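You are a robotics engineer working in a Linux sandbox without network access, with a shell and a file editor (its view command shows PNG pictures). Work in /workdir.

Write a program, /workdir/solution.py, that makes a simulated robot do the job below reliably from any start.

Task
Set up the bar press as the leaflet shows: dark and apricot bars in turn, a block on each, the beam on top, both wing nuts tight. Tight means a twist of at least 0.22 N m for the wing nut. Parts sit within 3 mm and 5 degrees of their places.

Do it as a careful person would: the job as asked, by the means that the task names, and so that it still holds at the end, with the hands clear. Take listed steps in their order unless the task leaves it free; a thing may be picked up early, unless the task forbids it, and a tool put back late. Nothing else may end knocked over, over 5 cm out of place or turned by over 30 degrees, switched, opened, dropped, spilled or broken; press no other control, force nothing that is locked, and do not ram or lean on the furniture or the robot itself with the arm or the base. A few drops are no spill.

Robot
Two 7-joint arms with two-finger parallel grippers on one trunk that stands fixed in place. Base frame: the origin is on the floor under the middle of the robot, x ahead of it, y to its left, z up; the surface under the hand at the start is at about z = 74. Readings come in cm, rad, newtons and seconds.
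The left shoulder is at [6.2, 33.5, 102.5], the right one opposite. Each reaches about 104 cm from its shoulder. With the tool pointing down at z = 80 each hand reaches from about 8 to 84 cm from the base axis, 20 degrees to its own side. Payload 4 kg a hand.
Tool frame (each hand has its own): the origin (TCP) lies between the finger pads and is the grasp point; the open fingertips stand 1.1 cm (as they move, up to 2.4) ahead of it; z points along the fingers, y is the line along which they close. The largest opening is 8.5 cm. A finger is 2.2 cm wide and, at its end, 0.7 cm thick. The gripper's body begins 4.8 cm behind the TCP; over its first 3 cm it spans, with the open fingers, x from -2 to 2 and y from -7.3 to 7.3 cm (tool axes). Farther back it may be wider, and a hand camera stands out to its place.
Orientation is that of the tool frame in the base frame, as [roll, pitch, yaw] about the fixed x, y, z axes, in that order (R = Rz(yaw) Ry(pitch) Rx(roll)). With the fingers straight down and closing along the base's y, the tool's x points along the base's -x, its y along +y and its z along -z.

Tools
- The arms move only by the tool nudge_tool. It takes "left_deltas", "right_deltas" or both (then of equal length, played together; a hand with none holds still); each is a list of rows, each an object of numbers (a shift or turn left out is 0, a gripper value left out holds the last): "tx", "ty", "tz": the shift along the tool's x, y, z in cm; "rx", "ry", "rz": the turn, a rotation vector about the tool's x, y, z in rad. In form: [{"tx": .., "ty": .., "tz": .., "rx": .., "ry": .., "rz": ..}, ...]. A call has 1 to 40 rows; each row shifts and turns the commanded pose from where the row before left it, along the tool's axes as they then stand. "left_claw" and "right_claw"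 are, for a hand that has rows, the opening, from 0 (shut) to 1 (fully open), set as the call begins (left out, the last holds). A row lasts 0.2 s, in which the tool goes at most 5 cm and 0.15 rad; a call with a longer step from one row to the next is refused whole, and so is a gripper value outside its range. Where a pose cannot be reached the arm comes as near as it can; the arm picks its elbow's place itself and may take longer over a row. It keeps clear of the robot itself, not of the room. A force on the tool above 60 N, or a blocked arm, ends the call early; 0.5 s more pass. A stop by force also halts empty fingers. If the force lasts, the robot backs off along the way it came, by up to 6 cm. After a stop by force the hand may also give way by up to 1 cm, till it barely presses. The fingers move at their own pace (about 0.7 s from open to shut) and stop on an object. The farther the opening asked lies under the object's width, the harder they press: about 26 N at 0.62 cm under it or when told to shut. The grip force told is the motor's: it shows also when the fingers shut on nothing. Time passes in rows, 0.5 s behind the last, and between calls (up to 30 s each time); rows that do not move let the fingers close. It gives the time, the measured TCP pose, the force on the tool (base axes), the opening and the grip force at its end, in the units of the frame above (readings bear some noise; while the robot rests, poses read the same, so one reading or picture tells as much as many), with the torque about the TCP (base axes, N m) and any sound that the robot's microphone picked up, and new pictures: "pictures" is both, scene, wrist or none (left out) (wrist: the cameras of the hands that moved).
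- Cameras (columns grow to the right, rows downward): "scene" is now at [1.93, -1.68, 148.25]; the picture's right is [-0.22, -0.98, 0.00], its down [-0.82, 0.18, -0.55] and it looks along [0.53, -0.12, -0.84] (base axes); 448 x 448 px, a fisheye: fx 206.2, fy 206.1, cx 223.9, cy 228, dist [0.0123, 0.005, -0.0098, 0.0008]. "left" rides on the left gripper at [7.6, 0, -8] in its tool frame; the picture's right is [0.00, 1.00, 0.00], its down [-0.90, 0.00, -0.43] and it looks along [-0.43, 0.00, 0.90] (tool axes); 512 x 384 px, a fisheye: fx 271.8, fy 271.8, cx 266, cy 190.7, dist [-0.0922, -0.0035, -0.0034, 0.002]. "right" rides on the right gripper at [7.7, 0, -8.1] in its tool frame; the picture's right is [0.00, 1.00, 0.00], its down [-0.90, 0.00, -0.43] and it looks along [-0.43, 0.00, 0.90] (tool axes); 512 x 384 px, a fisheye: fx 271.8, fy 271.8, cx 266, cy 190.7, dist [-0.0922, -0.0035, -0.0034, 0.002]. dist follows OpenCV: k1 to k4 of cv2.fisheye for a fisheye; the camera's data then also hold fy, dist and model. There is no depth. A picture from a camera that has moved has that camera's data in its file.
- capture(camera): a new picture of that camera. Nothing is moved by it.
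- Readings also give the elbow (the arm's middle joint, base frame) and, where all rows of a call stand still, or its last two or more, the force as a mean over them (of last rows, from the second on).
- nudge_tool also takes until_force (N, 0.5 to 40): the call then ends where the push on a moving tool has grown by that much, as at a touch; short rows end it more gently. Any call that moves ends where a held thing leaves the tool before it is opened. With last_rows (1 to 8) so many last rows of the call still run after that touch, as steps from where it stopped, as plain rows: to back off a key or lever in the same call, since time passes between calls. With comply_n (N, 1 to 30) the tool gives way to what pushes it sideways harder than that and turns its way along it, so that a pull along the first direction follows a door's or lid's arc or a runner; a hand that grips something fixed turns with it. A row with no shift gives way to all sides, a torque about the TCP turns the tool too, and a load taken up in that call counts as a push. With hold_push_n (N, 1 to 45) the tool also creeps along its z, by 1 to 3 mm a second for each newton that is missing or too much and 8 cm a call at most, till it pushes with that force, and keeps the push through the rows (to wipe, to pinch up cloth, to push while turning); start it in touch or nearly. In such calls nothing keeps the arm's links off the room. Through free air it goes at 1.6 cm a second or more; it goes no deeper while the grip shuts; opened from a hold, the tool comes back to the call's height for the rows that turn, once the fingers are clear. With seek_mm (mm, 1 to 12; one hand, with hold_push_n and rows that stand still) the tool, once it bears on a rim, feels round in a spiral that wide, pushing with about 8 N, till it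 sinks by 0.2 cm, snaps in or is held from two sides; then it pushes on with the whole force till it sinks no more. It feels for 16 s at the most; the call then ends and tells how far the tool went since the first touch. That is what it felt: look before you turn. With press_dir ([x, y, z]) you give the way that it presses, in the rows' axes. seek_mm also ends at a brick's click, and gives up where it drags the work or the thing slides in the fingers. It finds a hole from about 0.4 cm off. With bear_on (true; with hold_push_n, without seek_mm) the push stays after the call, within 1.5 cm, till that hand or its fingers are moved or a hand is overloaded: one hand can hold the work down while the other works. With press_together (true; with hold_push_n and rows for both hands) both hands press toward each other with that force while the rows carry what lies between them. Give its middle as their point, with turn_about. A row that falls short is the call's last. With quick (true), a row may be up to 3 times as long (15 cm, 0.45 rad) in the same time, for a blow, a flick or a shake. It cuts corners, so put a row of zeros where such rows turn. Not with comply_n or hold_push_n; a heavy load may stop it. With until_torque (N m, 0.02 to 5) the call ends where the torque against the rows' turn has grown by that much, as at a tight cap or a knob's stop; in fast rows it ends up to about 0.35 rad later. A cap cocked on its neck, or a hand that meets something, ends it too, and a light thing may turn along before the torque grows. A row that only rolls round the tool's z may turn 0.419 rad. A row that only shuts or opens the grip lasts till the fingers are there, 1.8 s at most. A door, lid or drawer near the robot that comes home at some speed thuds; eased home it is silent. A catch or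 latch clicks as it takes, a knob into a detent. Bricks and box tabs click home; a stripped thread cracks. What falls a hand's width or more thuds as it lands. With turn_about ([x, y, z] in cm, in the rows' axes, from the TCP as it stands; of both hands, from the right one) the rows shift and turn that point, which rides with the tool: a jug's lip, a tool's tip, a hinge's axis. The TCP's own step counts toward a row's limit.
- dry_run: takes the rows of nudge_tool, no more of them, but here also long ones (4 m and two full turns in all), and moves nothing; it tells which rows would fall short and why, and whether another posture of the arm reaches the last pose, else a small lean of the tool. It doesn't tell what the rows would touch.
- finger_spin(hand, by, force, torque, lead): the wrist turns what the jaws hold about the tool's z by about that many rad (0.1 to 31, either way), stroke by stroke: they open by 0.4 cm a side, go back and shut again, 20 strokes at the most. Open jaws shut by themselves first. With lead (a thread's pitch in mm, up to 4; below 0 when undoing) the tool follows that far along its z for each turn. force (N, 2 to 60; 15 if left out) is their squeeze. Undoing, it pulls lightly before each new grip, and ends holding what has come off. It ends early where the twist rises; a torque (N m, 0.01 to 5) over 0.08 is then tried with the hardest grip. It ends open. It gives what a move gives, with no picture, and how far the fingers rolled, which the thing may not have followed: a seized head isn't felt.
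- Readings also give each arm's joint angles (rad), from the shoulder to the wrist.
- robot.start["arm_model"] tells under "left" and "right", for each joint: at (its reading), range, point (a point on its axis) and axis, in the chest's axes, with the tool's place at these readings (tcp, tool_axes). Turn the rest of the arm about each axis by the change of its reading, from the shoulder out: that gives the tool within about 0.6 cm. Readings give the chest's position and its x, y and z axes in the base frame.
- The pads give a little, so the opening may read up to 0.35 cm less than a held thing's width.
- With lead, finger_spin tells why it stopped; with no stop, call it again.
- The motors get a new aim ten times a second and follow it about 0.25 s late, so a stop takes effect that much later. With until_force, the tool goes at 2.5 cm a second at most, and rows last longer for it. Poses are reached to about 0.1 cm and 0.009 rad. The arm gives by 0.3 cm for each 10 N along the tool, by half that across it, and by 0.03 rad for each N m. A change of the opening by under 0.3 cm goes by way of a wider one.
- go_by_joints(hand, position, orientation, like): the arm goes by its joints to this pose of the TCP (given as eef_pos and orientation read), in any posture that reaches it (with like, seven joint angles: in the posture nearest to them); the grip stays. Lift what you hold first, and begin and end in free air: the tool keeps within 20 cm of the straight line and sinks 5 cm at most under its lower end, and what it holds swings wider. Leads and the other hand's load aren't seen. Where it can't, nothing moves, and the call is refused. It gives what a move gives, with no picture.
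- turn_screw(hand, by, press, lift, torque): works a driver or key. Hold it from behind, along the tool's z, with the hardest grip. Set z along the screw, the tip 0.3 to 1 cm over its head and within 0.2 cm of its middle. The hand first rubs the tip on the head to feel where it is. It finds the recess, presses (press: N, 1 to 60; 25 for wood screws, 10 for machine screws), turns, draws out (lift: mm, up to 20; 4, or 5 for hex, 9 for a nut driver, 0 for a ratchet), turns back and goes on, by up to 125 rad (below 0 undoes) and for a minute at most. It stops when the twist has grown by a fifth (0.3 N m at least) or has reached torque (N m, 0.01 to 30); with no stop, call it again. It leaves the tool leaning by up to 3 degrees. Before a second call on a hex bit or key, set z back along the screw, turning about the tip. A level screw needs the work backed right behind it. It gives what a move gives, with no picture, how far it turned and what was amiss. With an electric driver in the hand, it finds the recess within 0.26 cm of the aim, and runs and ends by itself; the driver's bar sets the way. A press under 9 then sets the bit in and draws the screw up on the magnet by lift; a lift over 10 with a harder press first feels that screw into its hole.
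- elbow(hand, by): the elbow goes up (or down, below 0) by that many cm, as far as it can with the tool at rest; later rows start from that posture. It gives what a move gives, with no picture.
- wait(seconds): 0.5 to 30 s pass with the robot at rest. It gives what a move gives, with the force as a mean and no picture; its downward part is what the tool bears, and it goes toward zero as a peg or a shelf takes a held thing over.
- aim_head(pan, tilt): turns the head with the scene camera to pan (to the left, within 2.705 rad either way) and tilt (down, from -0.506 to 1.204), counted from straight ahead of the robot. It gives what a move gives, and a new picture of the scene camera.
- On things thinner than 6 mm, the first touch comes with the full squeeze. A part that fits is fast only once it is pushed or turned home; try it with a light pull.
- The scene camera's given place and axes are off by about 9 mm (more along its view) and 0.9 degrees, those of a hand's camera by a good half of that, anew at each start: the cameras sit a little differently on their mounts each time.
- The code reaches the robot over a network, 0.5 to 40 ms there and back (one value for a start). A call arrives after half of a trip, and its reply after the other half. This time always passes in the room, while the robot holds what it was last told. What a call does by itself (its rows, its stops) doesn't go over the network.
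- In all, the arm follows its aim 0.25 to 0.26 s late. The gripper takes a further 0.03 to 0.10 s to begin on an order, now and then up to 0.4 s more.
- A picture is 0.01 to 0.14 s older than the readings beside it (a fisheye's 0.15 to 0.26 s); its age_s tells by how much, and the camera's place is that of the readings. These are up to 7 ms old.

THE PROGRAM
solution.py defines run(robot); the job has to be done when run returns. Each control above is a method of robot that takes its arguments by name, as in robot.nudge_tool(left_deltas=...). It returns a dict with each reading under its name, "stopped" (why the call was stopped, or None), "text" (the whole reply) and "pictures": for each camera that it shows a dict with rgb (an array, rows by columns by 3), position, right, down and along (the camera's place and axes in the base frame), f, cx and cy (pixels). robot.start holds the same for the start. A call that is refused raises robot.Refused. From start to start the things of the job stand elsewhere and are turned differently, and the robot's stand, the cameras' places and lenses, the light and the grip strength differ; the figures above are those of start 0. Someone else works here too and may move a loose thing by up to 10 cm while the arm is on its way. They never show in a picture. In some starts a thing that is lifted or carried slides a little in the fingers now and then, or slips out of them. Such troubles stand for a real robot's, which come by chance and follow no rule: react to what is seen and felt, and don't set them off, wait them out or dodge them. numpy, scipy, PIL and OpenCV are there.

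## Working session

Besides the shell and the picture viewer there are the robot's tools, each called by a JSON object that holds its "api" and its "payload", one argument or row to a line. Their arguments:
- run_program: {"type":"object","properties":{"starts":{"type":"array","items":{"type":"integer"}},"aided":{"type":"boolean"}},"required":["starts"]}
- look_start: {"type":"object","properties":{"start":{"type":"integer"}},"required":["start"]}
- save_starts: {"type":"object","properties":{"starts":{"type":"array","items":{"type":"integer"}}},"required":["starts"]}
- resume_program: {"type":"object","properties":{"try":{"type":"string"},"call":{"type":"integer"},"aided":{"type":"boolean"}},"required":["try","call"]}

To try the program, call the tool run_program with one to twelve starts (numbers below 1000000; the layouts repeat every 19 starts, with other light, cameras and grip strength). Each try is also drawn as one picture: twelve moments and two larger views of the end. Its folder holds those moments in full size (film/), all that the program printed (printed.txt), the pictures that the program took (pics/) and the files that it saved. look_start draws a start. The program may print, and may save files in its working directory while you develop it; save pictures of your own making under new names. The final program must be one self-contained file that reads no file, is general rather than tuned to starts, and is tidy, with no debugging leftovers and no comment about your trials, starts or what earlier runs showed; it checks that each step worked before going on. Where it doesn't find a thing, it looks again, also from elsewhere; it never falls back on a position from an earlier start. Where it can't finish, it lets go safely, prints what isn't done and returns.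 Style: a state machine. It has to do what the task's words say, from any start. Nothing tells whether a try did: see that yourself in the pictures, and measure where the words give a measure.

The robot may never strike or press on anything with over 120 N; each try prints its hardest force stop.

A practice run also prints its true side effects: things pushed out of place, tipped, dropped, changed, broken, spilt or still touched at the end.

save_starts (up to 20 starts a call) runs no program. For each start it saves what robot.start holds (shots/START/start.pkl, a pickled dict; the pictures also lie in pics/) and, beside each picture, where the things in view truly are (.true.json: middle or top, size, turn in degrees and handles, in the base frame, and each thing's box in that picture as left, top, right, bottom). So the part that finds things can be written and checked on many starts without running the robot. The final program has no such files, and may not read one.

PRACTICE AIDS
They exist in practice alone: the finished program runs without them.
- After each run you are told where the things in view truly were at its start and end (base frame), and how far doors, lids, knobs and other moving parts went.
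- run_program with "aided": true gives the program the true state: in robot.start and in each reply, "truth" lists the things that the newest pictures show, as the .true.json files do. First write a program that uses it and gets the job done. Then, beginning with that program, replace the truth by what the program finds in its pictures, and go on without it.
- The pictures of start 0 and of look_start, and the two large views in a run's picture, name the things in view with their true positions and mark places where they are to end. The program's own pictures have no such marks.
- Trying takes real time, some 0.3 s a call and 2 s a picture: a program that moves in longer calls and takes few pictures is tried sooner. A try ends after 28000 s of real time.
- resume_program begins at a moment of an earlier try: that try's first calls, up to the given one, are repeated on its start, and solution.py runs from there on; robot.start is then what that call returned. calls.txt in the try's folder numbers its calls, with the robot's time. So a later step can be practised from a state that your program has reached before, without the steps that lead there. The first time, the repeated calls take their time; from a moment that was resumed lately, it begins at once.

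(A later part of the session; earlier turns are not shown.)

```bash
cd /workdir && cat runs/025_start3/log.txt | cut -c1-160
```

```text
[331s #198] inspect plate right [(0.67, array([0.89]))]
[331s #198]   matches [np.float64(0.6783625730994152), np.float64(0.9011627906976745)]
[331s #198]   moved by [-0.64  0.06  0.  ] tilt 0.0
[334s #201]   hover right 0.473 [-2.3  -0.    4.36] 0.836 [-0.01 -0.03  0.  ] 0.621 1.18
[337s #203]   at grip [-0.09  0.05  0.02] [ 1.1 -0.3 -0.6]
[338s #204]   closed [-0.08 -0.05 -0.  ] [0.7 0.3 0.1] 0.28 22.5
[340s #205]   lifted [ 0.   0.  -0.8] 0.28
[346s #208]   load 0.796 [-0.01 -0.04 -0.  ] [ 0.   -0.01  1.34]
[346s #208]   base 0.861 [0.38 0.62 0.  ] 1.181
[346s #208]   wall 0.723 [-0.1   0.09  0.  ] -4.137
[346s #208]   wall 0.9 [-0.26 -0.34  0.  ] 0.524
[351s #213]   settled (0, 0) [-0.37 -0.34 37.54] [-6. -5. -1.] [ 0.3  0.1 -0.8] [0.07 0.01 0.02] False
[353s #214]   entered [-0.48 -0.13 30.14] [-6. -5. -1.] [-0.7 -0.2  0.9] [-0.   -0.02 -0.  ] False
[357s #215]   seated [-0.61 -0.69  0.94] [-6. -5. -1.] [0.3 0.6 0. ] [-0.01  0.02  0.02] True
[368s #223] inspect dark bar right [(0.79, array([0.6 , 0.58, 0.67, 0.52, 0.51]))]
[368s #223]   matches [np.float64(0.6566666666666666), np.float64(0.6528112449799196)]
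[368s #223]   moved by [0.05 0.13 0.08] tilt 29.159
[373s #226]   hover right 1.396 [-0.    0.    3.74] 0.595 [-0.01 -0.05 -0.06] 0.473 4.44
[376s #228]   at grip [-0.05 -0.01  0.13] [ 0.4 -0.3  0.1]
[377s #229]   closed [-0.09  0.02 -0.25] [ 2.7 -0.7  4.2] 0.0 20.1
[377s #229] SETBACK the dark bar is not between the fingers
```

```bash
cd /workdir; ls; cat build.sh; wc -l src/*.py; ls runs | tail -5
```

```text
build.sh
dev.py
devrun.py
ex1.py
ex2.py
ex3.py
ex4.py
ex5.py
ex6.py
ex7.py
lib0.py
m1.py
m2.py
m3.py
m4.py
m5.py
m6.py
meas.py
pics
resume.txt
runs
shots
solution.py
src
start0
t1.py
t2.py
t3.py
t4.py
t5.py
tools.py
upto.txt
v
#!/bin/bash
# usage: build.sh [extra files]  -> solution.py
cd /workdir
python - "$@" <<'P'
import sys,glob
parts=[open(f).read().strip('\n') for f in sorted(glob.glob('src/*.py'))+sys.argv[1:]]
open('solution.py','w').write('\n\n\n'.join(parts)+'\n')
P
python -c "import ast;ast.parse(open('solution.py').read())" && wc -l solution.py
  255 src/a_geometry.py
  150 src/b_view.py
   89 src/c_fit.py
  182 src/d_arms.py
  124 src/e_find.py
   89 src/f_grips.py
  110 src/g_cell.py
  237 src/h_job.py
 1236 total
021_start3
022_start3
023_start3
024_start3
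025_start3
```

```bash
cd /workdir; cat src/a_geometry.py src/b_view.py src/c_fit.py
```

```text
"""Set up the bar press: side walls, cross plates, bars, blocks, beam and wing nuts.

Lengths are in cm, angles in rad, forces in N. A pose is a 4 x 4 matrix in the robot's base frame.
"""
import itertools
from dataclasses import dataclass, replace

import cv2
import numpy as np
from scipy import ndimage
from scipy.spatial.transform import Rotation

HANDS = ("left", "right")
FULL_OPENING = 8.5
TABLE_Z = 74.0
MAT_Z = 75.4
WORK_AREA = ((15.0, 92.0), (-70.0, 62.0))

# The press, measured from the middle of the base's top face; x runs along the grooves.
BASE_HEIGHT = 2.35
GROOVE_Y = 4.5
GROOVE_DEPTH = 0.95
SLOT_PITCH = 3.55
MOULD_TOP = 3.45
STUD_X = 10.8
SHOULDER_TOP = 5.6
STUD_TOP = 8.2


# ---------------------------------------------------------------- poses

def shift(x=0.0, y=0.0, z=0.0):
    pose = np.eye(4)
    pose[:3, 3] = x, y, z
    return pose


def turn(x=0.0, y=0.0, z=0.0):
    """The turn given by a rotation vector."""
    pose = np.eye(4)
    pose[:3, :3] = cv2.Rodrigues(np.array([x, y, z], float))[0]
    return pose


def small_step(vector):
    return shift(*vector[:3]) @ turn(*vector[3:])


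def inverse(pose):
    result = np.eye(4)
    result[:3, :3] = pose[:3, :3].T
    result[:3, 3] = -pose[:3, 3] @ pose[:3, :3]
    return result


def apply(pose, points):
    return np.asarray(points, float) @ pose[:3, :3].T + pose[:3, 3]


def rotation_vector(pose):
    return Rotation.from_matrix(pose[:3, :3]).as_rotvec()


def gap(a, b):
    """Distance and angle between two poses."""
    step = inverse(a) @ b
    return np.linalg.norm(step[:3, 3]), np.linalg.norm(rotation_vector(step))


def heading(pose):
    return np.arctan2(pose[1, 0], pose[0, 0])


def unit(vectors):
    return vectors / (np.linalg.norm(vectors, axis=-1, keepdims=True) + 1e-12)


def wrap(angle):
    return (angle + np.pi) % (2 * np.pi) - np.pi


HALF_TURN = turn(z=np.pi)
FINGERS_DOWN = turn(y=np.pi)


# ---------------------------------------------------------------- shapes

def box(x, y, z):
    """A box from three (low, high) spans; a single number is a half width about zero."""
    return np.array([(-s, s) if np.isscalar(s) else sorted(s) for s in (x, y, z)], float).T


def ray_hits(boxes, origin, rays, reach=np.inf):
    """Which rays from the origin meet one of the boxes within `reach` ray lengths."""
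    scale = 1 / np.where(np.abs(rays) < 1e-9, 1e-9, rays)
    hit = np.zeros(rays.shape[:-1], bool)
    for low, high in boxes:
        a, b = (low - origin) * scale, (high - origin) * scale
        enter, leave = np.minimum(a, b).max(-1), np.maximum(a, b).min(-1)
        hit |= (enter < leave) & (leave > 0) & (enter < reach)
    return hit


def box_distance(boxes, points):
    """Distance of each point from the nearest box, below zero inside one."""
    out = np.maximum(boxes[:, None, 0] - points, points - boxes[:, None, 1])
    return (np.linalg.norm(np.maximum(out, 0), axis=-1) + np.minimum(out.max(-1), 0)).min(0)


def wireframe(boxes, spacing):
    """Points along the edges of the boxes."""
    points = []
    for low, high in boxes:
        for k in range(3):
            ticks = [np.linspace(low[i], high[i], 2 + (i == k) * int((high[i] - low[i]) / spacing)) for i in range(3)]
            points.append(np.stack(np.meshgrid(*ticks), -1).reshape(-1, 3))
    return np.concatenate(points)


class Shape:
    """A rigid thing made of boxes, with sample points along its outer edges.

    `lines` are lists of points, joined by further edges. `bulk` are boxes that hide things
    and are in the way, but have no edges of their own. `rounding` is the radius of the edges.
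    """

    def __init__(self, boxes, lines=(), bulk=(), rounding=0.0, spacing=0.4):
        self.rounding = rounding
        self.boxes = np.array(list(boxes) + list(bulk))
        self.low, self.high = self.boxes[:, 0].min(0), self.boxes[:, 1].max(0)
        self.middle = (self.low + self.high) / 2
        self.corners, self.wire = np.unique(wireframe(self.boxes, 1e3), axis=0), wireframe(self.boxes, spacing)
        samples = [s for b in boxes for s in self._box_edges(b, spacing)]
        for a, b in (pair for line in lines for pair in zip(np.array(line), np.array(line)[1:])):
            count = max(1, round(np.linalg.norm(b - a) / spacing))
            samples += [(a + (b - a) * (k + 0.5) / count, unit(b - a), np.zeros((2, 3))) for k in range(count)]
        self.points, self.tangents, self.faces = (np.array(column, float) for column in zip(*samples))

    def _box_edges(self, bounds, spacing):
        """Yields point, tangent and the two vectors that lead across the faces beside the edge."""
        size, axes = bounds[1] - bounds[0], np.eye(3)
        for k, (i, j) in enumerate([(1, 2), (0, 2), (0, 1)]):
            count = max(2, int(size[k] / spacing))
            margin = min(0.15 + self.rounding, 0.35 * size[k])
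            for side_i, side_j in itertools.product((0, 1), repeat=2):
                out_i, out_j = axes[i] * (2 * side_i - 1), axes[j] * (2 * side_j - 1)
                corner = axes[i] * bounds[side_i, i] + axes[j] * bounds[side_j, j]
                for along in np.linspace(bounds[0, k] + margin, bounds[1, k] - margin, count):
                    point = corner + axes[k] * along
                    beside = point + 0.02 * np.array([out_i - out_j, out_j - out_i, out_i + out_j])
                    if box_distance(self.boxes, beside).min() > 0:
                        yield point, axes[k], np.array([-out_i * size[i], -out_j * size[j]])


def circle(x, z, radius):
    return [(x + radius * np.cos(a), radius * np.sin(a), z) for a in np.linspace(0, 2 * np.pi, 25)]


def base_shape():
    top, sides = (-GROOVE_DEPTH, 0), (-1, 1)
    boxes = [box(12.8, 6.6, (-BASE_HEIGHT, -GROOVE_DEPTH)), box(8.86, GROOVE_Y - 0.56, top)]
    boxes += [box(8.86, (s * (GROOVE_Y + 0.56), s * 6.6), top) for s in sides]
    boxes += [box((s * 8.86, s * 12.8), 6.6, top) for s in sides]
    posts = [box((s * STUD_X - r, s * STUD_X + r), r, (0, height))
             for s in sides for r, height in ((0.8, SHOULDER_TOP), (0.4, STUD_TOP))]
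    return Shape(boxes, bulk=posts, spacing=0.6)


def wall_shape():
    """The slots are on the side of -y."""
    cuts = [-8.8] + [k * SLOT_PITCH + s * 0.205 for k in range(-2, 3) for s in (-1, 1)] + [8.8]
    ribs = [box(span, (-0.5, -0.08), (0, 4.4)) for span in zip(cuts[::2], cuts[1::2])]
    return Shape([box(8.8, (-0.08, 0.5), (0, 4.4))] + ribs)


def nut_shape():
    """The wings stand out along x."""
    wing = [(0.95, 0.15), (2.0, 1.05), (2.12, 1.85), (1.85, 2.25), (1.4, 2.3), (1.05, 1.9), (0.85, 1.1)]
    lines = [[(s * x, y, z) for x, z in wing] for s in (-1, 1) for y in (-0.18, 0.18)]
    lines += [circle(0, z, radius) for z in (0, 1.05) for radius in (0.44, 0.86)]
    bulk = [box(x, y, (0, 1.05)) for x, y in ((0.82, 0.3), (0.62, 0.62), (0.3, 0.82))]
    bulk += [box((s * 1.1, s * 2.0), 0.18, (1.05, 2.15)) for s in (-1, 1)]
    return Shape([], lines, bulk, spacing=0.15)


BASE = base_shape()
NUT = nut_shape()
RACK = Shape([box(6.5, 2.2, (-4.4, -2.05))], spacing=20)
WALL = wall_shape()
PLATE = Shape([box(4.35, 0.15, (0, 3.6))], spacing=0.25)
BAR = Shape([box(3.8, 1.5, (0, 2.0))], rounding=0.25, spacing=0.25)
BLOCK = Shape([box(3.9, 1.55, (0, 1.6)), box(2.55, 0.75, (1.6, 3.6))], spacing=0.25)
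BEAM = Shape([box(12.6, 1.38, (0, 1.6))], [circle(s * STUD_X, 1.6, 0.46) for s in (-1, 1)])
LEAFLET = Shape([box(21, (0, 0.1), (0, 29.7))], bulk=[box(20.9, (0.1, 8), (0, 29.6))], spacing=1.5)
MAT = Shape([box(42, 18, (-1.4, 0))], spacing=1.5)
TRAY = Shape([box(12, 5.75, (0, 0.4))] + [box(12, (s * 5.35, s * 5.75), (0.4, 1.2)) for s in (-1, 1)]
             + [box((s * 11.6, s * 12), 5.35, (0.4, 1.2)) for s in (-1, 1)], spacing=0.8)


def fingertip_reach(opening):
    """How far the fingertips stand ahead of the TCP: they swing on links."""
    return np.sqrt(5.67 ** 2 - (opening / 2 - 0.55) ** 2) - 3.2


def finger_boxes(opening, closing_to=None):
    """The fingers at this opening, with their tips as far ahead as they will be once they close."""
    tip, inner = fingertip_reach(closing_to or opening), opening / 2
    steps = [(1.1, 0.75, 0, 1.8), (1.1, 1.3, 1.8, 3.8), (1.9, 1.5, 3.8, 7.0), (1.4, 3.1, 4.2, 5.6),
             (1.4, 3.1 + 0.3 * (4.25 - inner), 5.6, 7.0)]
    return np.array([box(width, (s * inner, s * (inner + thick)), (tip - far, tip - near))
                     for width, thick, near, far in steps for s in (-1, 1)])


PALM_BOXES = np.array([box(2.0, 7.3, (-10, -4.8)), box(4.0, 4.4, (-16, -7.8))])
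WRIST_BOXES = np.array([box((4, 10.3), 2.5, (-13, -6.5)), box(4.8, 4.8, (-36, -14))])


@dataclass(eq=False)
class Thing:
    name: str
    shape: Shape
    pose: np.ndarray

    @property
    def middle(self):
        return apply(self.pose, self.shape.middle)

    def distance(self, points, plumb=False):
        """How far each point is from the thing; with `plumb`, at the height of the thing's middle."""
        if plumb:
            points = points * (1, 1, 0) + (0, 0, self.middle[2])
        return box_distance(self.shape.boxes, apply(inverse(self.pose), points))




SHOULDER_BAR = Thing("shoulder bar", Shape([box((-3, 14), 42, (84, 89.7))], spacing=20), np.eye(4))
TABLE = Thing("table", Shape([box((19, 120), 90, (70, TABLE_Z))], spacing=50), np.eye(4))


def clearance(boxes, pose, things):
    """How near a body made of boxes comes to any of the things; below zero if it cuts into one."""
    wire, nearest = apply(pose, wireframe(boxes, 0.5)), 3.0
    low, high = wire.min(0) - nearest, wire.max(0) + nearest
    for thing in things:
        corners = apply(thing.pose, thing.shape.corners)
        if (corners.min(0) < high).all() and (corners.max(0) > low).all():
            below = wire[wire[:, 2] < corners[:, 2].max() + nearest]
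            edges = apply(inverse(pose) @ thing.pose, thing.shape.wire)
            nearest = min(nearest, thing.distance(below).min(initial=nearest), box_distance(boxes, edges).min())
    return nearest


def hand_boxes(opening, closing_to=None):
    return np.concatenate([finger_boxes(opening, closing_to), PALM_BOXES, WRIST_BOXES + [[-0.4], [0.4]]])
# ---------------------------------------------------------------- pictures

def camera_pose(picture):
    pose = shift(*picture["position"])
    pose[:3, :3] = Rotation.from_matrix(np.array([picture["right"], picture["down"], picture["along"]]).T).as_matrix()
    return pose


class View:
    """A picture from a hand camera. `mounts` holds, by hand, the camera's pose in the tool frame."""

    def __init__(self, picture, hand, tool, opening, mounts):
        self.hand, self.tool, self.opening, self.mounts = hand, tool, opening, mounts
        self.rgb = np.asarray(picture["rgb"]).astype(np.float32)
        self.focal = np.array([picture["f"], picture.get("fy", picture["f"])])
        self.centre = np.array([picture["cx"], picture["cy"]])
        self.lens = np.r_[np.array(picture["dist"])[::-1], 1.0]
        self.gripper = np.concatenate([finger_boxes(opening), PALM_BOXES]) + [[-0.15], [0.15]]
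        self.tones, self.likenesses = None, {}

    @property
    def camera(self):
        return self.tool @ self.mounts[self.hand]

    def pixels(self, local):
        """Fisheye projection of points in the camera's own frame."""
        radius = np.hypot(local[..., 0], local[..., 1]) + 1e-12
        angle = np.arctan2(radius, local[..., 2])
        bent = angle * np.polyval(self.lens, np.minimum(angle, 1.5) ** 2)
        return self.centre + self.focal * local[..., :2] * (bent / radius)[..., None]

    def project(self, points):
        return self.pixels(apply(inverse(self.camera), points))

    def sees(self, points, things=()):
        """Which points are in the picture, hidden neither by the gripper nor by one of the things."""
        eye = self.camera[:3, 3]
        pixels = self.project(points)
        seen = ((pixels > 5) & (pixels < np.array(self.rgb.shape[1::-1]) - 6)).all(-1)
        seen &= np.linalg.norm(pixels - self.centre, axis=-1) < 0.9 * self.focal[0]
        rays = points - eye
        reach = 1 - 0.1 / np.linalg.norm(rays, axis=-1)
        for pose, boxes in [(self.tool, self.gripper)] + [(t.pose, t.shape.boxes) for t in things]:
            seen &= ~ray_hits(boxes, apply(inverse(pose), eye), rays @ pose[:3, :3], reach)
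        return seen

    def likeness(self, colour):
        """How well each pixel agrees with a colour, from 0 to 1."""
        if self.tones is None:
            logs = np.log(self.rgb + 6)
            ground = level_grid(around(self.camera[:3, 3], 30), 1.0, MAT_Z)
            ground = ground[self.sees(ground) & (ground[..., 0] > WORK_AREA[0][0] + 10)]
            grey = sample(logs, self.project(ground)[None])[0]
            red, green, blue = np.moveaxis(logs - np.median(grey, axis=0), -1, 0)
            self.tones = dict(light=green, warm=red - blue, ruddy=red - 2 * green + blue)
        if colour not in self.likenesses:
            self.likenesses[colour] = colour(**self.tones).astype(np.float32)
        return self.likenesses[colour]


def level_grid(area, cell, z):
    """The middles of the cells of a level grid over ((x from, to), (y from, to)), in rows of x."""
    ticks = [np.arange(low + cell / 2, high, cell) for low, high in area]
    return np.stack(np.meshgrid(*ticks, [z], indexing="ij"), -1)[:, :, 0]


def around(point, radius):
    return np.round(point[:2])[:, None] + (-radius, radius)


def sample(image, pixels):
    pixels = pixels.astype(np.float32)
    return cv2.remap(image, pixels[..., 0], pixels[..., 1], cv2.INTER_LINEAR, borderMode=cv2.BORDER_REPLICATE)



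def ramp(values, low, high):
    return ((values - low) / (high - low)).clip(0, 1)


def golden(light, warm, ruddy):
    """Pale wood, and apricot too."""
    return ramp(warm + 0.3 * np.minimum(light, 0) - ruddy, 0.1, 0.45)


def apricot(light, warm, ruddy):
    return ramp(warm + 0.5 * light - ruddy, 0.5, 0.9)


def brown(light, warm, ruddy):
    return ramp(warm + 2 * ruddy - 0.3 * light, 0.1, 0.55) * ramp(ruddy - 0.1 * warm, -0.03, 0.04) * ramp(light, -2, -1.5)


def white(light, warm, ruddy):
    return ramp(light - np.maximum(warm - 0.1, 0), 0.0, 0.55)


def printed(light, warm, ruddy):
    return np.maximum(ramp(light, 0.1, 0.35), golden(light, warm, ruddy))


def bluish(light, warm, ruddy):
    return ramp(-warm, -0.12, 0.18)


def busy(light, warm, ruddy):
    """Small glints and shades, as on a shiny nut."""
    return np.sqrt(np.maximum(cv2.cornerMinEigenVal(np.float32(light.clip(-1.2, 1)), 9, 3), 0))


def steel(light, warm, ruddy):
    return ramp(light - np.maximum(warm - 0.1, 0), -0.5, 0.8) - brown(light, warm, ruddy)


class Plan:
    """The views laid over one another on a level plane; what lies at that level shows sharply."""

    CELL = 0.25

    def __init__(self, views, area, z, things=()):
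        self.points = level_grid(area, self.CELL, z)
        coarse = level_grid(area, 1.0, z)
        self.layers = []
        for view in views:
            rays = view.camera[:3, 3] - coarse
            weight = cv2.erode(view.sees(coarse, things) * rays[..., 2] ** 4 / (rays ** 2).sum(-1) ** 3, None)
            if weight.any():
                self.layers.append([view] + [cv2.resize(a.astype(np.float32), self.points.shape[1::-1])
                                             for a in (view.project(coarse), weight)])
        self.weight = sum((weight for _, _, weight in self.layers), np.full(self.points.shape[:2], 1e-9))

    def paint(self, colour):
        return sum(sample(view.likeness(colour), pixels) * weight for view, pixels, weight in self.layers) / self.weight

    def respond(self, picture, stencil, yaws):
        """The best answer of the picture to a stencil at each place, and the yaw that gives it.

        A stencil is a list of (weight, boxes): it adds up the weighted means over those areas.
        """
        radius = np.ceil(max(np.linalg.norm(np.array(boxes), axis=-1).max() for _, boxes in stencil))
        cells = level_grid(around(np.zeros(2), radius + self.CELL / 2), self.CELL, 0)
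        best, best_yaw = np.full(picture.shape, -np.inf), np.zeros(picture.shape)
        for yaw in yaws:
            turned = apply(turn(z=-yaw), cells.reshape(-1, 3))
            covers = [(weight, ramp(-box_distance(np.array(boxes), turned), -0.12, 0.12)) for weight, boxes in stencil]
            kernel = sum(weight * cover / cover.sum() for weight, cover in covers).reshape(cells.shape[:2])
            answer = cv2.filter2D(picture.astype(np.float32), -1, kernel.astype(np.float32))
            best_yaw[answer > best] = yaw
            best = np.maximum(best, answer)
        return best * cv2.erode(np.float32(self.weight > 1e-6), np.ones((13, 13))), best_yaw
# ---------------------------------------------------------------- fitting shapes to pictures

ALL_FREE = np.array([1, 1, 1, 0.2, 0.2, 0.2])
LEVEL = np.array([1, 1, 1, 0, 0, 0.2])
FIXED_HEIGHT = np.array([1, 1, 0, 0, 0, 0.2])
MOUNT_SPREAD = np.array([0.6, 0.6, 0.6, 0.015, 0.015, 0.015])


def visible_edges(view, thing, others, outline_only):
    """The edge samples of a thing that the view shows well, with the way outward across each."""
    shape = thing.shape
    eye = apply(inverse(thing.pose), view.camera[:3, 3])
    rays = shape.points - eye
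    across = unit(np.cross(rays, shape.tangents))
    widths = np.einsum("nfk,nk->nf", shape.faces, across)
    across *= np.where(widths.sum(1) > 0, -1, 1)[:, None]
    outline = widths.prod(1) >= 0
    inward = unit(shape.faces).sum(1)
    points = shape.points + shape.rounding * (inward + np.where(outline[:, None], across, -unit(inward)))
    if outline_only:
        keep = outline & ~ray_hits(shape.boxes, eye, rays + 0.2 * across)
    else:
        facing = np.einsum("nfk,nk->nf", shape.faces[:, ::-1], rays) > 0
        pixels_wide = np.abs(widths) * view.focal[0] / np.linalg.norm(rays, axis=1)[:, None]
        keep = ~(facing & (pixels_wide > 0.6) & (pixels_wide < 2.0)).any(1)
    keep &= view.sees(apply(thing.pose, shape.points), [thing, *others])
    return points[keep], across[keep]


def find_edges(view, thing, reach, others=(), colour=None):
    """Looks across each visible edge, `reach` pixels to both sides, for the step in the picture.

    With `colour`, only the outline is sought, where that colour ends.
    Gives the edge points, the pixels found, the directions searched, and which were found.
    """
    points, across = visible_edges(view, thing, others, colour is not None)
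    if not len(points):
        return points, np.zeros((0, 2)), np.zeros((0, 2)), np.zeros(0, bool)
    pixels = view.project(apply(thing.pose, points))
    normals = unit(view.project(apply(thing.pose, points + 0.01 * across)) - pixels)
    offsets = np.arange(-reach - 1, reach + 1.01, 0.5)
    line = pixels[:, None] + offsets[:, None] * normals[:, None]
    sideways = normals[:, None, ::-1] * (1, -1)
    image = view.rgb if colour is None else view.likeness(colour)
    profile = sum(sample(image, line + k * sideways) for k in range(-2, 3)) / 5
    slope = profile[:, :-2] - profile[:, 2:]
    slope = np.linalg.norm(slope, axis=2) / 8 if colour is None else slope / 0.1
    inner = slope[:, 1:-1]
    peaks = inner * ((inner >= slope[:, :-2]) & (inner > slope[:, 2:]) & (inner > 1))
    best = (peaks * np.exp(-(offsets[2:-2] / reach) ** 2)).argmax(1)
    before, at, after = (slope[np.arange(len(best)), best + k] for k in range(3))
    offset = offsets[best + 2] + (0.25 * (before - after) / np.minimum(before - 2 * at + after, -1e-6)).clip(-0.5, 0.5)
    return points, pixels + offset[:, None] * normals, normals, peaks.max(1) > 0


def fit(thing, views, reaches, spread=ALL_FREE, others=(), colour=None, calibrate=(), axes=None):
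    """Moves the thing's pose until its edges lie on those in the views.

    `spread` tells how far each of the six freedoms may be off, in the thing's own axes. The cameras of the
    hands in `calibrate` are corrected along with it. Gives the share of the edges that then match.
    """
    origin = shift(*thing.middle) @ turn(z=heading(thing.pose)) if axes is None else axes
    within = inverse(origin) @ thing.pose
    spread = np.concatenate([spread] + [MOUNT_SPREAD] * len(calibrate))
    mounts = views[0].mounts
    first_mounts = dict(mounts)

    def errors(values, clues):
        steps = (values * spread).reshape(-1, 6)
        thing.pose = origin @ small_step(steps[0]) @ within
        for hand, step in zip(calibrate, steps[1:]):
            mounts[hand] = first_mounts[hand] @ small_step(step)
        return np.concatenate([((view.project(apply(thing.pose, points[found])) - pixels[found]) * normals[found]).sum(1)
                               for view, (points, pixels, normals, found) in zip(views, clues)])

    values, free = np.zeros(len(spread)), np.flatnonzero(spread)
    for reach in reaches:
        clues = [find_edges(view, thing, reach, others, colour) for view in views]
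        error = errors(values, clues)
        jacobian = np.array([errors(values + 1e-3 * np.eye(len(values))[k], clues) - error for k in free]).T / 1e-3
        step = np.zeros(len(free))
        for scale in (reach / 2, reach / 4, reach / 4, reach / 5):
            weighted = jacobian.T / (1 + ((error + jacobian @ step) / scale) ** 2)
            step = -np.linalg.solve(weighted @ jacobian + np.eye(len(free)), weighted @ error + values[free])
        values[free] += step
        error = errors(values, clues)
    return (np.abs(error) < 0.8).sum() / max(20, sum(len(clue[0]) for clue in clues))
```

```bash
cd /workdir; cat src/d_arms.py src/e_find.py src/f_grips.py
```

```text
# ---------------------------------------------------------------- arms

class Setback(Exception):
    """A step did not work out; the text says how."""


class Kinematics:
    """One arm with its elbow on top, to tell beforehand which poses it reaches."""

    UPPER_ARM, FOREARM, WRIST_TO_TCP = 42.1, 31.4, 31.0

    def __init__(self, start, hand):
        model = start["arm_model"][hand]
        chest = shift(*start["chest position"])
        chest[:3, :3] = np.array(start["chest axes"]).T
        self.limits = np.array(model["range"])
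        self.shoulder = apply(chest, [*model["point"][0][:2], model["point"][1][2]])
        self.sense = np.sign(model["axis"][0][2])

    def wrist(self, pose):
        """The wrist as seen from the shoulder."""
        return pose[:3, 3] - self.WRIST_TO_TCP * pose[:3, 2] - self.shoulder

    def bearing(self, pose):
        x, y, _ = self.wrist(pose)
        return np.arctan2(y, x)

    def posture(self, pose):
        """The seven joint angles for a pose; the arm is stretched out if the pose is too far."""
        wrist, upper, fore = self.wrist(pose), self.UPPER_ARM, self.FOREARM
        bend = np.arccos(np.clip((wrist @ wrist - upper ** 2 - fore ** 2) / (2 * upper * fore), -1, 1))
        lean = np.arctan2(np.hypot(*wrist[:2]), wrist[2]) - np.arctan2(fore * np.sin(bend), upper + fore * np.cos(bend))
        hand = inverse(turn(z=self.bearing(pose)) @ turn(y=lean + bend)) @ pose @ HALF_TURN
        twist, flex, roll = np.arctan2(hand[1, 2], hand[0, 2]), np.arccos(hand[2, 2]), np.arctan2(hand[2, 1], -hand[2, 0])
        return np.array([self.sense * self.bearing(pose), lean, 0, bend, -self.sense * twist, flex, -self.sense * roll])

    def spare(self, pose):
        """How much room the joints have left at the pose, in rad; below zero if it is too little."""
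        joints = self.posture(pose)
        low = np.maximum(self.limits[:, 0] + 0.2, (-2.0, -9, -9, -9, -1.7, 0.2, -9))
        high = np.minimum(self.limits[:, 1] - (0, 0.2, 0, 0.05, 0, 0.1, 0.2), (2.0, 9, 9, 9, 1.7, 9, 9))
        return min((joints - low).min(), (high - joints).min())

    def within_reach(self, pose):
        """The pose, drawn level toward the shoulder as far as is needed to reach it easily."""
        wrist = self.wrist(pose)
        excess = np.hypot(*wrist[:2]) - np.sqrt(72.0 ** 2 - wrist[2] ** 2)
        return shift(*-max(excess, 0) * unit(wrist[:2])) @ pose


def tool_pose(position, yaw, pitch=0.0):
    """Fingers down with the camera toward `yaw`; a pitch above zero lifts the camera's view."""
    return shift(*position) @ turn(z=yaw + np.pi) @ turn(y=-pitch) @ FINGERS_DOWN


def view_pose(target, distance, yaw, slant=0.0):
    """The tool pose whose camera sees the target, clear of the fingers, `slant` off the vertical."""
    pose = tool_pose((0, 0, 0), yaw, slant - 0.26)
    pose[:3, 3] = target - apply(pose, (7.6 - 0.26 * distance, 0, 0.966 * distance - 8))
    return pose


class Arms:
    """The robot's two arms and hand cameras, with the newest readings."""

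    MAX_ROWS = 40

    def __init__(self, robot):
        self.robot, self.reading = robot, dict(robot.start)
        self.kinematics = {hand: Kinematics(robot.start, hand) for hand in HANDS}
        self.mounts = {hand: inverse(self.pose(hand)) @ camera_pose(robot.start["pictures"][hand]) for hand in HANDS}

    def call(self, tool, **arguments):
        try:
            reply = getattr(self.robot, tool)(**arguments)
        except self.robot.Refused as refusal:
            raise Setback(f"{tool} was refused: {refusal}") from None
        self.reading.update(reply)
        return reply

    def pose(self, hand):
        pose = shift(*self.reading[f"{hand}_eef_pos"])
        pose[:3, :3] = Rotation.from_euler("xyz", self.reading[f"{hand}_orientation"]).as_matrix()
        return pose

    def joints(self, hand):
        return np.array(self.reading[f"{hand}_joint angles"])

    def opening(self, hand):
        return self.reading[f"{hand}_grip_width"]

    def force(self, hand):
        return np.array(self.reading[f"{hand}_wrist_force"])

    def torque(self, hand):
        return np.array(self.reading[f"{hand}_ft_torque"])

    def wait(self, seconds=0.5):
        self.call("wait", seconds=seconds)

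    def look(self, *hands):
        """A picture from each of these hands, once the arms are at rest."""
        self.wait()
        return [View(self.robot.capture(camera=hand)["pictures"][hand], hand, self.pose(hand),
                     self.opening(hand), self.mounts) for hand in hands]

    def leg(self, hand, start, goal, speed):
        """Poses from start to goal, a row apart. The hand rolls the way round that its last joint allows."""
        arm = self.kinematics[hand]
        roll = wrap(heading(goal) - heading(start))
        if abs(roll) > 0.3:
            last_joint = self.joints(hand)[6] + arm.sense * (
                wrap(heading(start) - heading(self.pose(hand))) + roll - arm.bearing(goal) + arm.bearing(self.pose(hand)))
            roll -= arm.sense * 2 * np.pi * np.round(last_joint / (2 * np.pi))
        tilt = rotation_vector(inverse(turn(z=roll) @ start) @ goal)
        travel = goal[:3, 3] - start[:3, 3]
        swing = np.linalg.norm(tilt) + abs(roll)
        count = int(np.ceil(max(np.linalg.norm(travel) / speed, swing / min(0.14, 0.07 * speed), 1)))
        ramp = np.minimum(np.arange(1, count + 4), np.arange(count + 3, 0, -1)).clip(max=3) if count > 2 else np.ones(count)
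        poses = []
        for share in np.cumsum(ramp) / ramp.sum():
            pose = turn(z=share * roll) @ start @ turn(*share * tilt)
            pose[:3, 3] = start[:3, 3] + share * travel
            poses.append(pose)
        return poses

    @staticmethod
    def row(step):
        values = np.r_[step[:3, 3], rotation_vector(step)]
        return dict(zip(("tx", "ty", "tz", "rx", "ry", "rz"), values.tolist()))

    def nudge(self, rows, **options):
        """Plays the rows of each hand; tells why the robot stopped early, or None."""
        count = max(map(len, rows.values()))
        for first in range(0, count, self.MAX_ROWS):
            chunk = {f"{hand}_deltas": (steps + [{}] * count)[first:min(first + self.MAX_ROWS, count)]
                     for hand, steps in rows.items()}
            stopped = self.call("nudge_tool", **chunk, **options)["stopped"]
            if stopped:
                return stopped
        return None

    def move(self, routes, speed=4.5, **options):
        """Takes each hand along its list of poses, `speed` cm a row."""
        rows = {}
        for hand, route in routes.items():
            poses = [self.pose(hand)]
            for goal in route:
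                poses += self.leg(hand, poses[-1], goal, speed)
            rows[hand] = [self.row(inverse(a) @ b) for a, b in zip(poses, poses[1:])]
        return self.nudge(rows, **options)

    def take_posture(self, hand, goal):
        """Goes to a pose in free air by the joints, which puts the elbow on top."""
        self.call("go_by_joints", hand=hand, position=goal[:3, 3].tolist(),
                  orientation=Rotation.from_matrix(goal[:3, :3]).as_euler("xyz").tolist(),
                  like=self.kinematics[hand].posture(goal).tolist())

    def settle(self, hand, goal, tip):
        """Goes to a pose close by, exactly for the point `tip` of the tool frame.

        The arm ignores tiny steps, so each correction rides on a larger one.
        """
        self.move({hand: [goal]}, speed=0.5)
        for gain in (0.8, 0.6, 0.6, 0.6):
            error = rotation_vector(inverse(self.pose(hand)) @ goal)
            if abs(error[2]) < 0.003 and np.linalg.norm(error) < 0.01:
                break
            self.nudge({hand: [self.row(turn(z=0.025)), self.row(turn(z=-0.025) @ turn(*gain * error))]})
        for gain in (0.9, 0.7, 0.7, 0.7):
            error = apply(goal, tip) - apply(self.pose(hand), tip)
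            if np.linalg.norm(error * (1, 1, 0.3)) < 0.03:
                break
            self.nudge({hand: self.steps(hand, gain * error + (0, 0, 0.4), 1) + self.steps(hand, (0, 0, -0.4), 0.2)})

    def steps(self, hand, travel, length):
        """Rows of up to that length that shift the hand by a vector."""
        count = max(1, int(np.ceil(np.linalg.norm(travel) / length - 1e-6)))
        return [self.row(shift(*np.array(travel) @ self.pose(hand)[:3, :3] / count))] * count

    def set_opening(self, hand, opening):
        self.nudge({hand: [{}]}, **{f"{hand}_claw": float(np.clip(opening / FULL_OPENING, 0, 1))})
# ---------------------------------------------------------------- finding things

@dataclass
class Kind:
    """How to find one kind of thing: it shows as `stencil` in `colour` on the plan at height `level`.

    `rests` are the poses it may have, from that spot of the plan; `spread` tells how far it may be off them.
    """
    shape: Shape
    colour: object
    outline: object
    level: float
    stencil: list
    rests: list
    yaws: tuple = (0, 180)
    least_match: float = 0.45


def patch(length, width, margin=1.0):
    """The stencil of a rectangle with these half sizes that stands out from what is around it."""
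    sides = [box(length, (s * (width + 0.3), s * (width + 0.3 + margin)), 1) for s in (-1, 1)]
    ends = [box((s * (length + 0.3), s * (length + 0.3 + margin)), width, 1) for s in (-1, 1)]
    return [(1, [box(length, width, 1)]), (-0.6, sides), (-0.4, ends)]


def resting(shape, spread, *rolls):
    """Poses of the shape lying over the origin, rolled by these degrees, each with the spread."""
    poses = [turn(x=np.radians(roll)) @ shift(*-shape.middle) for roll in rolls]
    return [(shift(z=-apply(pose, shape.corners)[:, 2].min()) @ pose, spread) for pose in poses]


MAT_STENCIL = [(2 * side, [box(42, (s * 18, s * (18 - 2 * side)), 1) for s in (-1, 1)]) for side in (1, -1)]
MAT_STENCIL += [(2 * side, [box((s * 42, s * (42 - 3 * side)), 18, 1) for s in (-1, 1)]) for side in (1, -1)]
BAR_RESTS = resting(BAR, LEVEL, 0, 90) + resting(BAR, ALL_FREE, 0, 35, -35)
BLOCK_RESTS = resting(BLOCK, LEVEL, 0, 90, -90, 111.8, -111.8, 180) + resting(BLOCK, ALL_FREE, 0, 30, -30)
NUT_RESTS = [(turn(z=yaw) @ pose, spread) for yaw in np.arange(0, np.pi, np.pi / 8)
             for pose, spread in resting(NUT, LEVEL, 0) + resting(NUT, ALL_FREE, 90, -90)]
GROUND = ("table", "mat", "tray")
KINDS = {
    "leaflet": Kind(LEAFLET, printed, white, 74.6, [(1, [box(21, (0.2, 4), 1)]), (-1.5, [box(21, (-2.5, -0.2), 1)])],
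                    [(shift(z=0.6) @ turn(x=-np.pi / 6), FIXED_HEIGHT * 3)], (-120, -60)),
    "mat": Kind(MAT, bluish, bluish, MAT_Z, MAT_STENCIL, [(shift(z=MAT_Z - TABLE_Z), FIXED_HEIGHT)], (70, 110), 0.15),
    "tray": Kind(TRAY, white, white, 76.2, patch(12, 5.75), [(np.eye(4), FIXED_HEIGHT)], least_match=0.3),
    "base": Kind(BASE, golden, golden, 77.7, patch(12.8, 6.6), [(shift(z=BASE_HEIGHT), ALL_FREE)]),
    "wall": Kind(WALL, white, None, 80.3, patch(8.8, 0.5), [(shift(z=0.5), FIXED_HEIGHT)]),
    "plate": Kind(PLATE, steel, None, 79.4, patch(4.35, 0.15, 1.2), [(shift(z=0.4), FIXED_HEIGHT)]),
    "beam": Kind(BEAM, brown, brown, 76.6, patch(12.6, 1.4), resting(BEAM, LEVEL, 0) + resting(BEAM, ALL_FREE, 0)),
    "apricot bar": Kind(BAR, apricot, golden, 76.6, patch(3.8, 1.3), BAR_RESTS),
    "block": Kind(BLOCK, golden, golden, 76.8, patch(3.9, 1.5), BLOCK_RESTS),
    "dark bar": Kind(BAR, brown, brown, 76.6, patch(3.8, 1.3), BAR_RESTS),
    "nut": Kind(NUT, busy, None, 76.0, [(1, [box(0.8, 0.8, 1)])], NUT_RESTS, (0, 1), 0.2),
}


def on_ground(point, things):
    """The spot of the table, mat or tray under a point."""
    for name, level in (("tray", MAT_Z + 0.4), ("mat", MAT_Z)):
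        if any(t.distance(np.array([[*point[:2], level - 0.1]]))[0] < 0 for t in things if t.name == name):
            return np.array([*point[:2], level])
    return np.array([*point[:2], TABLE_Z])


def best_views(views, thing, others, count=5):
    """The nearest views that show a good part of the thing."""
    points = apply(thing.pose, thing.shape.corners)
    showing = [view for view in views
               if view.sees(points).mean() > 0.3 + 0.4 * (thing.shape.high[0] < 5) and view.sees(points, others).mean() > 0.3]
    return sorted(showing, key=lambda view: np.linalg.norm(view.camera[:3, 3] - thing.middle))[:count]


def neighbours(thing, things, reach):
    points = apply(thing.pose, wireframe(thing.shape.boxes, 3))
    return [other for other in things if other is not thing and other.name not in GROUND and other.distance(points).min() < reach]


def refine(thing, views, things, spread):
    """Fits a thing that is roughly placed; gives the share of its edges that match."""
    kind, others = KINDS[thing.name], neighbours(thing, things, 12)
    views = best_views(views, thing, others)
    if len(views) < 2:
        return 0.0
    if kind.outline:
        fit(thing, views, (14, 9, 6, 4), spread, others, kind.outline)
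    else:
        fit(thing, views, (7, 5) if thing.shape is NUT else (4,), spread, others)
    return fit(thing, views, (3, 2, 2), spread, others) - 0.05 * (spread[3] > 0)


def turn_slots_right(wall, views):
    """The outline of a wall does not tell which side the slots are on; the dark notches on top do."""
    notches = [(k * SLOT_PITCH, -0.3, WALL.high[2]) for k in range(-2, 3)]
    wall.pose = min(wall.pose, wall.pose @ HALF_TURN, key=lambda pose: sum(
        sample(view.likeness(white), view.project(apply(pose, notches))[None]).sum() for view in views))


def find(name, views, area, things, count):
    """Up to `count` things of a kind in the area, apart from the known things; the clearest first."""
    kind = KINDS[name]
    plan = Plan(views, area, kind.level, [t for t in things if t.name in ("leaflet", "shoulder bar")])
    yaws = np.radians(np.arange(*kind.yaws, max(1.5, 30 / kind.shape.high[0])))
    picture = plan.paint(kind.colour)
    if name == "mat":  # paint over what lies on it
        picture = cv2.morphologyEx(np.maximum(picture, np.median(picture)), cv2.MORPH_CLOSE, np.ones((65, 65)))
    answer, yaw = plan.respond(picture, kind.stencil, yaws)
    found, taken = [], things
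    for _ in range(count + 8):
        for thing in taken:
            near = answer > 0.1
            if thing.name == name or thing.name not in (*GROUND, "rack") and name not in GROUND:
                answer[near] *= thing.distance(plan.points[near], plumb=True) > 1.2
        peak = np.unravel_index(answer.argmax(), answer.shape)
        strength, spot = answer[peak], shift(*on_ground(plan.points[peak], things)) @ turn(z=yaw[peak])
        if strength < 0.15 or sum(score > 2 * strength + kind.least_match + 0.2 for score, _ in found) >= count:
            break
        answer[np.linalg.norm(plan.points - plan.points[peak], axis=-1) < 3] = 0
        taken = [Thing(name, kind.shape, spot @ rest) for rest, _ in kind.rests]
        matches = [refine(guess, views, things, spread) for guess, (_, spread) in zip(taken, kind.rests)]
        DEBUG.append((name, spot[:2, 3], round(float(strength), 2), np.round(matches, 2)))
        taken = [taken[np.argmax(matches)]] if max(matches) > kind.least_match else []
        found += [(max(matches) + 2 * strength, thing) for thing in taken]
    return [thing for _, thing in sorted(found, key=lambda pair: -pair[0])[:count]]


DEBUG = []
# ---------------------------------------------------------------- grips and places

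@dataclass
class Grip:
    """The tool's pose in a thing's frame, the width between the pads, and how awkward the grip is."""
    pose: np.ndarray
    width: float
    cost: float

    def boxes(self, gap_each_side):
        return hand_boxes(self.opening(gap_each_side), self.width)

    def opening(self, gap_each_side):
        return min(self.width + 2 * gap_each_side, FULL_OPENING)


def grips(point, across, width, depths, degrees, cost=0.0):
    """Grips that close along the axis `across` and come at the point from above or at an angle about that axis."""
    axes = {"x": turn(z=np.pi / 2), "y": np.eye(4), "z": turn(x=np.pi / 2)}[across]
    return [Grip(shift(*point) @ axes @ turn(z=flip) @ turn(y=np.radians(angle)) @ FINGERS_DOWN
                 @ shift(z=depth - fingertip_reach(width)), width, cost + 1.5 * (depths[0] - depth))
            for flip in (0, np.pi) for angle in degrees for depth in depths]


LEANS = (0, -7, 7, -15, 15, -25, 25, -35, 35)
ALL_ROUND = range(-180, 180, 15)
FITTING_GRIPS = {
    WALL: grips((0, 0, 3.65), "y", 1.0, [1.0], LEANS),
    PLATE: [grip for x in (0, -2.3, 2.3) for grip in grips((x, 0, 2.8), "y", 0.3, [0.9], LEANS, 0.2 * abs(x))],
    BAR: [grip for x in (0, -1.6, 1.6) for grip in grips((x, 0, 1.6), "y", 3.0, [0.5, 0.25], LEANS, 0.3 * abs(x))],
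    BLOCK: grips((0, 0, 2.9), "y", 1.5, [0.8, 0.4], LEANS),
    BEAM: grips((0, 0, 0.9), "y", 2.76, [0.6, 0.3], LEANS),
    NUT: grips((0, 0, 0.7), "y", 1.72, [0.45, 0.25], LEANS[:5]),
}
UPSIDE_DOWN = {shape: shift(z=shape.high[2]) @ turn(x=np.pi) for shape in (WALL, PLATE, BAR, BEAM)}


def same_poses(shape, pose):
    """All the poses in which the shape looks as it does in this one."""
    if shape is WALL:
        return [pose, pose @ UPSIDE_DOWN[WALL] @ HALF_TURN]
    poses = [pose, pose @ HALF_TURN]
    return poses + [p @ UPSIDE_DOWN[shape] for p in poses if shape in UPSIDE_DOWN]


@dataclass(eq=False)
class Place:
    """Where a part goes, in the base's frame. It meets the press `entry` above its seat, and is let go up to `drop` above."""
    name: str
    seat: np.ndarray
    entry: float
    drop: float = 0.0
    part: Thing = None

    @property
    def dip(self):
        return 0.44 * (self.name == "wall")

    @property
    def slant(self):
        return shift(x=-0.3) @ turn(y=0.05) if self.name == "wall" else np.eye(4)

    @property
    def probes(self):
        steps = (0, 0.06, -0.06, 0.12, -0.12, 0.18, -0.18)
        if self.name == "wall":
            return [(0, y) for y in steps]
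        return sorted(itertools.product(steps, (0, 0.12, -0.12)), key=lambda probe: np.hypot(*probe))[:13]


def places():
    """The parts' places in the leaflet's order. The base's x points to the robot's left."""
    across, cells = turn(z=np.pi / 2), SLOT_PITCH * np.array([1.5, 0.5, -0.5, -1.5])
    return ([Place("wall", turn(z=yaw) @ shift(0, GROOVE_Y, -GROOVE_DEPTH), GROOVE_DEPTH) for yaw in (0, np.pi)]
            + [Place("plate", shift(k * SLOT_PITCH) @ across, MOULD_TOP) for k in (0, 1, -1, 2, -2)]
            + [Place(name, shift(x) @ across, MOULD_TOP, 3.0) for name, x in zip(["dark bar", "apricot bar"] * 2, cells)]
            + [Place("block", shift(x, 0, 2.0) @ across, MOULD_TOP - 2.0) for x in cells]
            + [Place("beam", shift(z=SHOULDER_TOP), STUD_TOP - SHOULDER_TOP)]
            + [Place("nut", shift(x, 0, STUD_TOP), 0.0) for x in (-STUD_X, STUD_X)])


@dataclass
class Transfer:
    """A way to carry a thing: the hand, its grip, and the pose in which the thing is let go."""
    thing: Thing
    hand: str
    grip: Grip
    goal: np.ndarray
    cost: float
```

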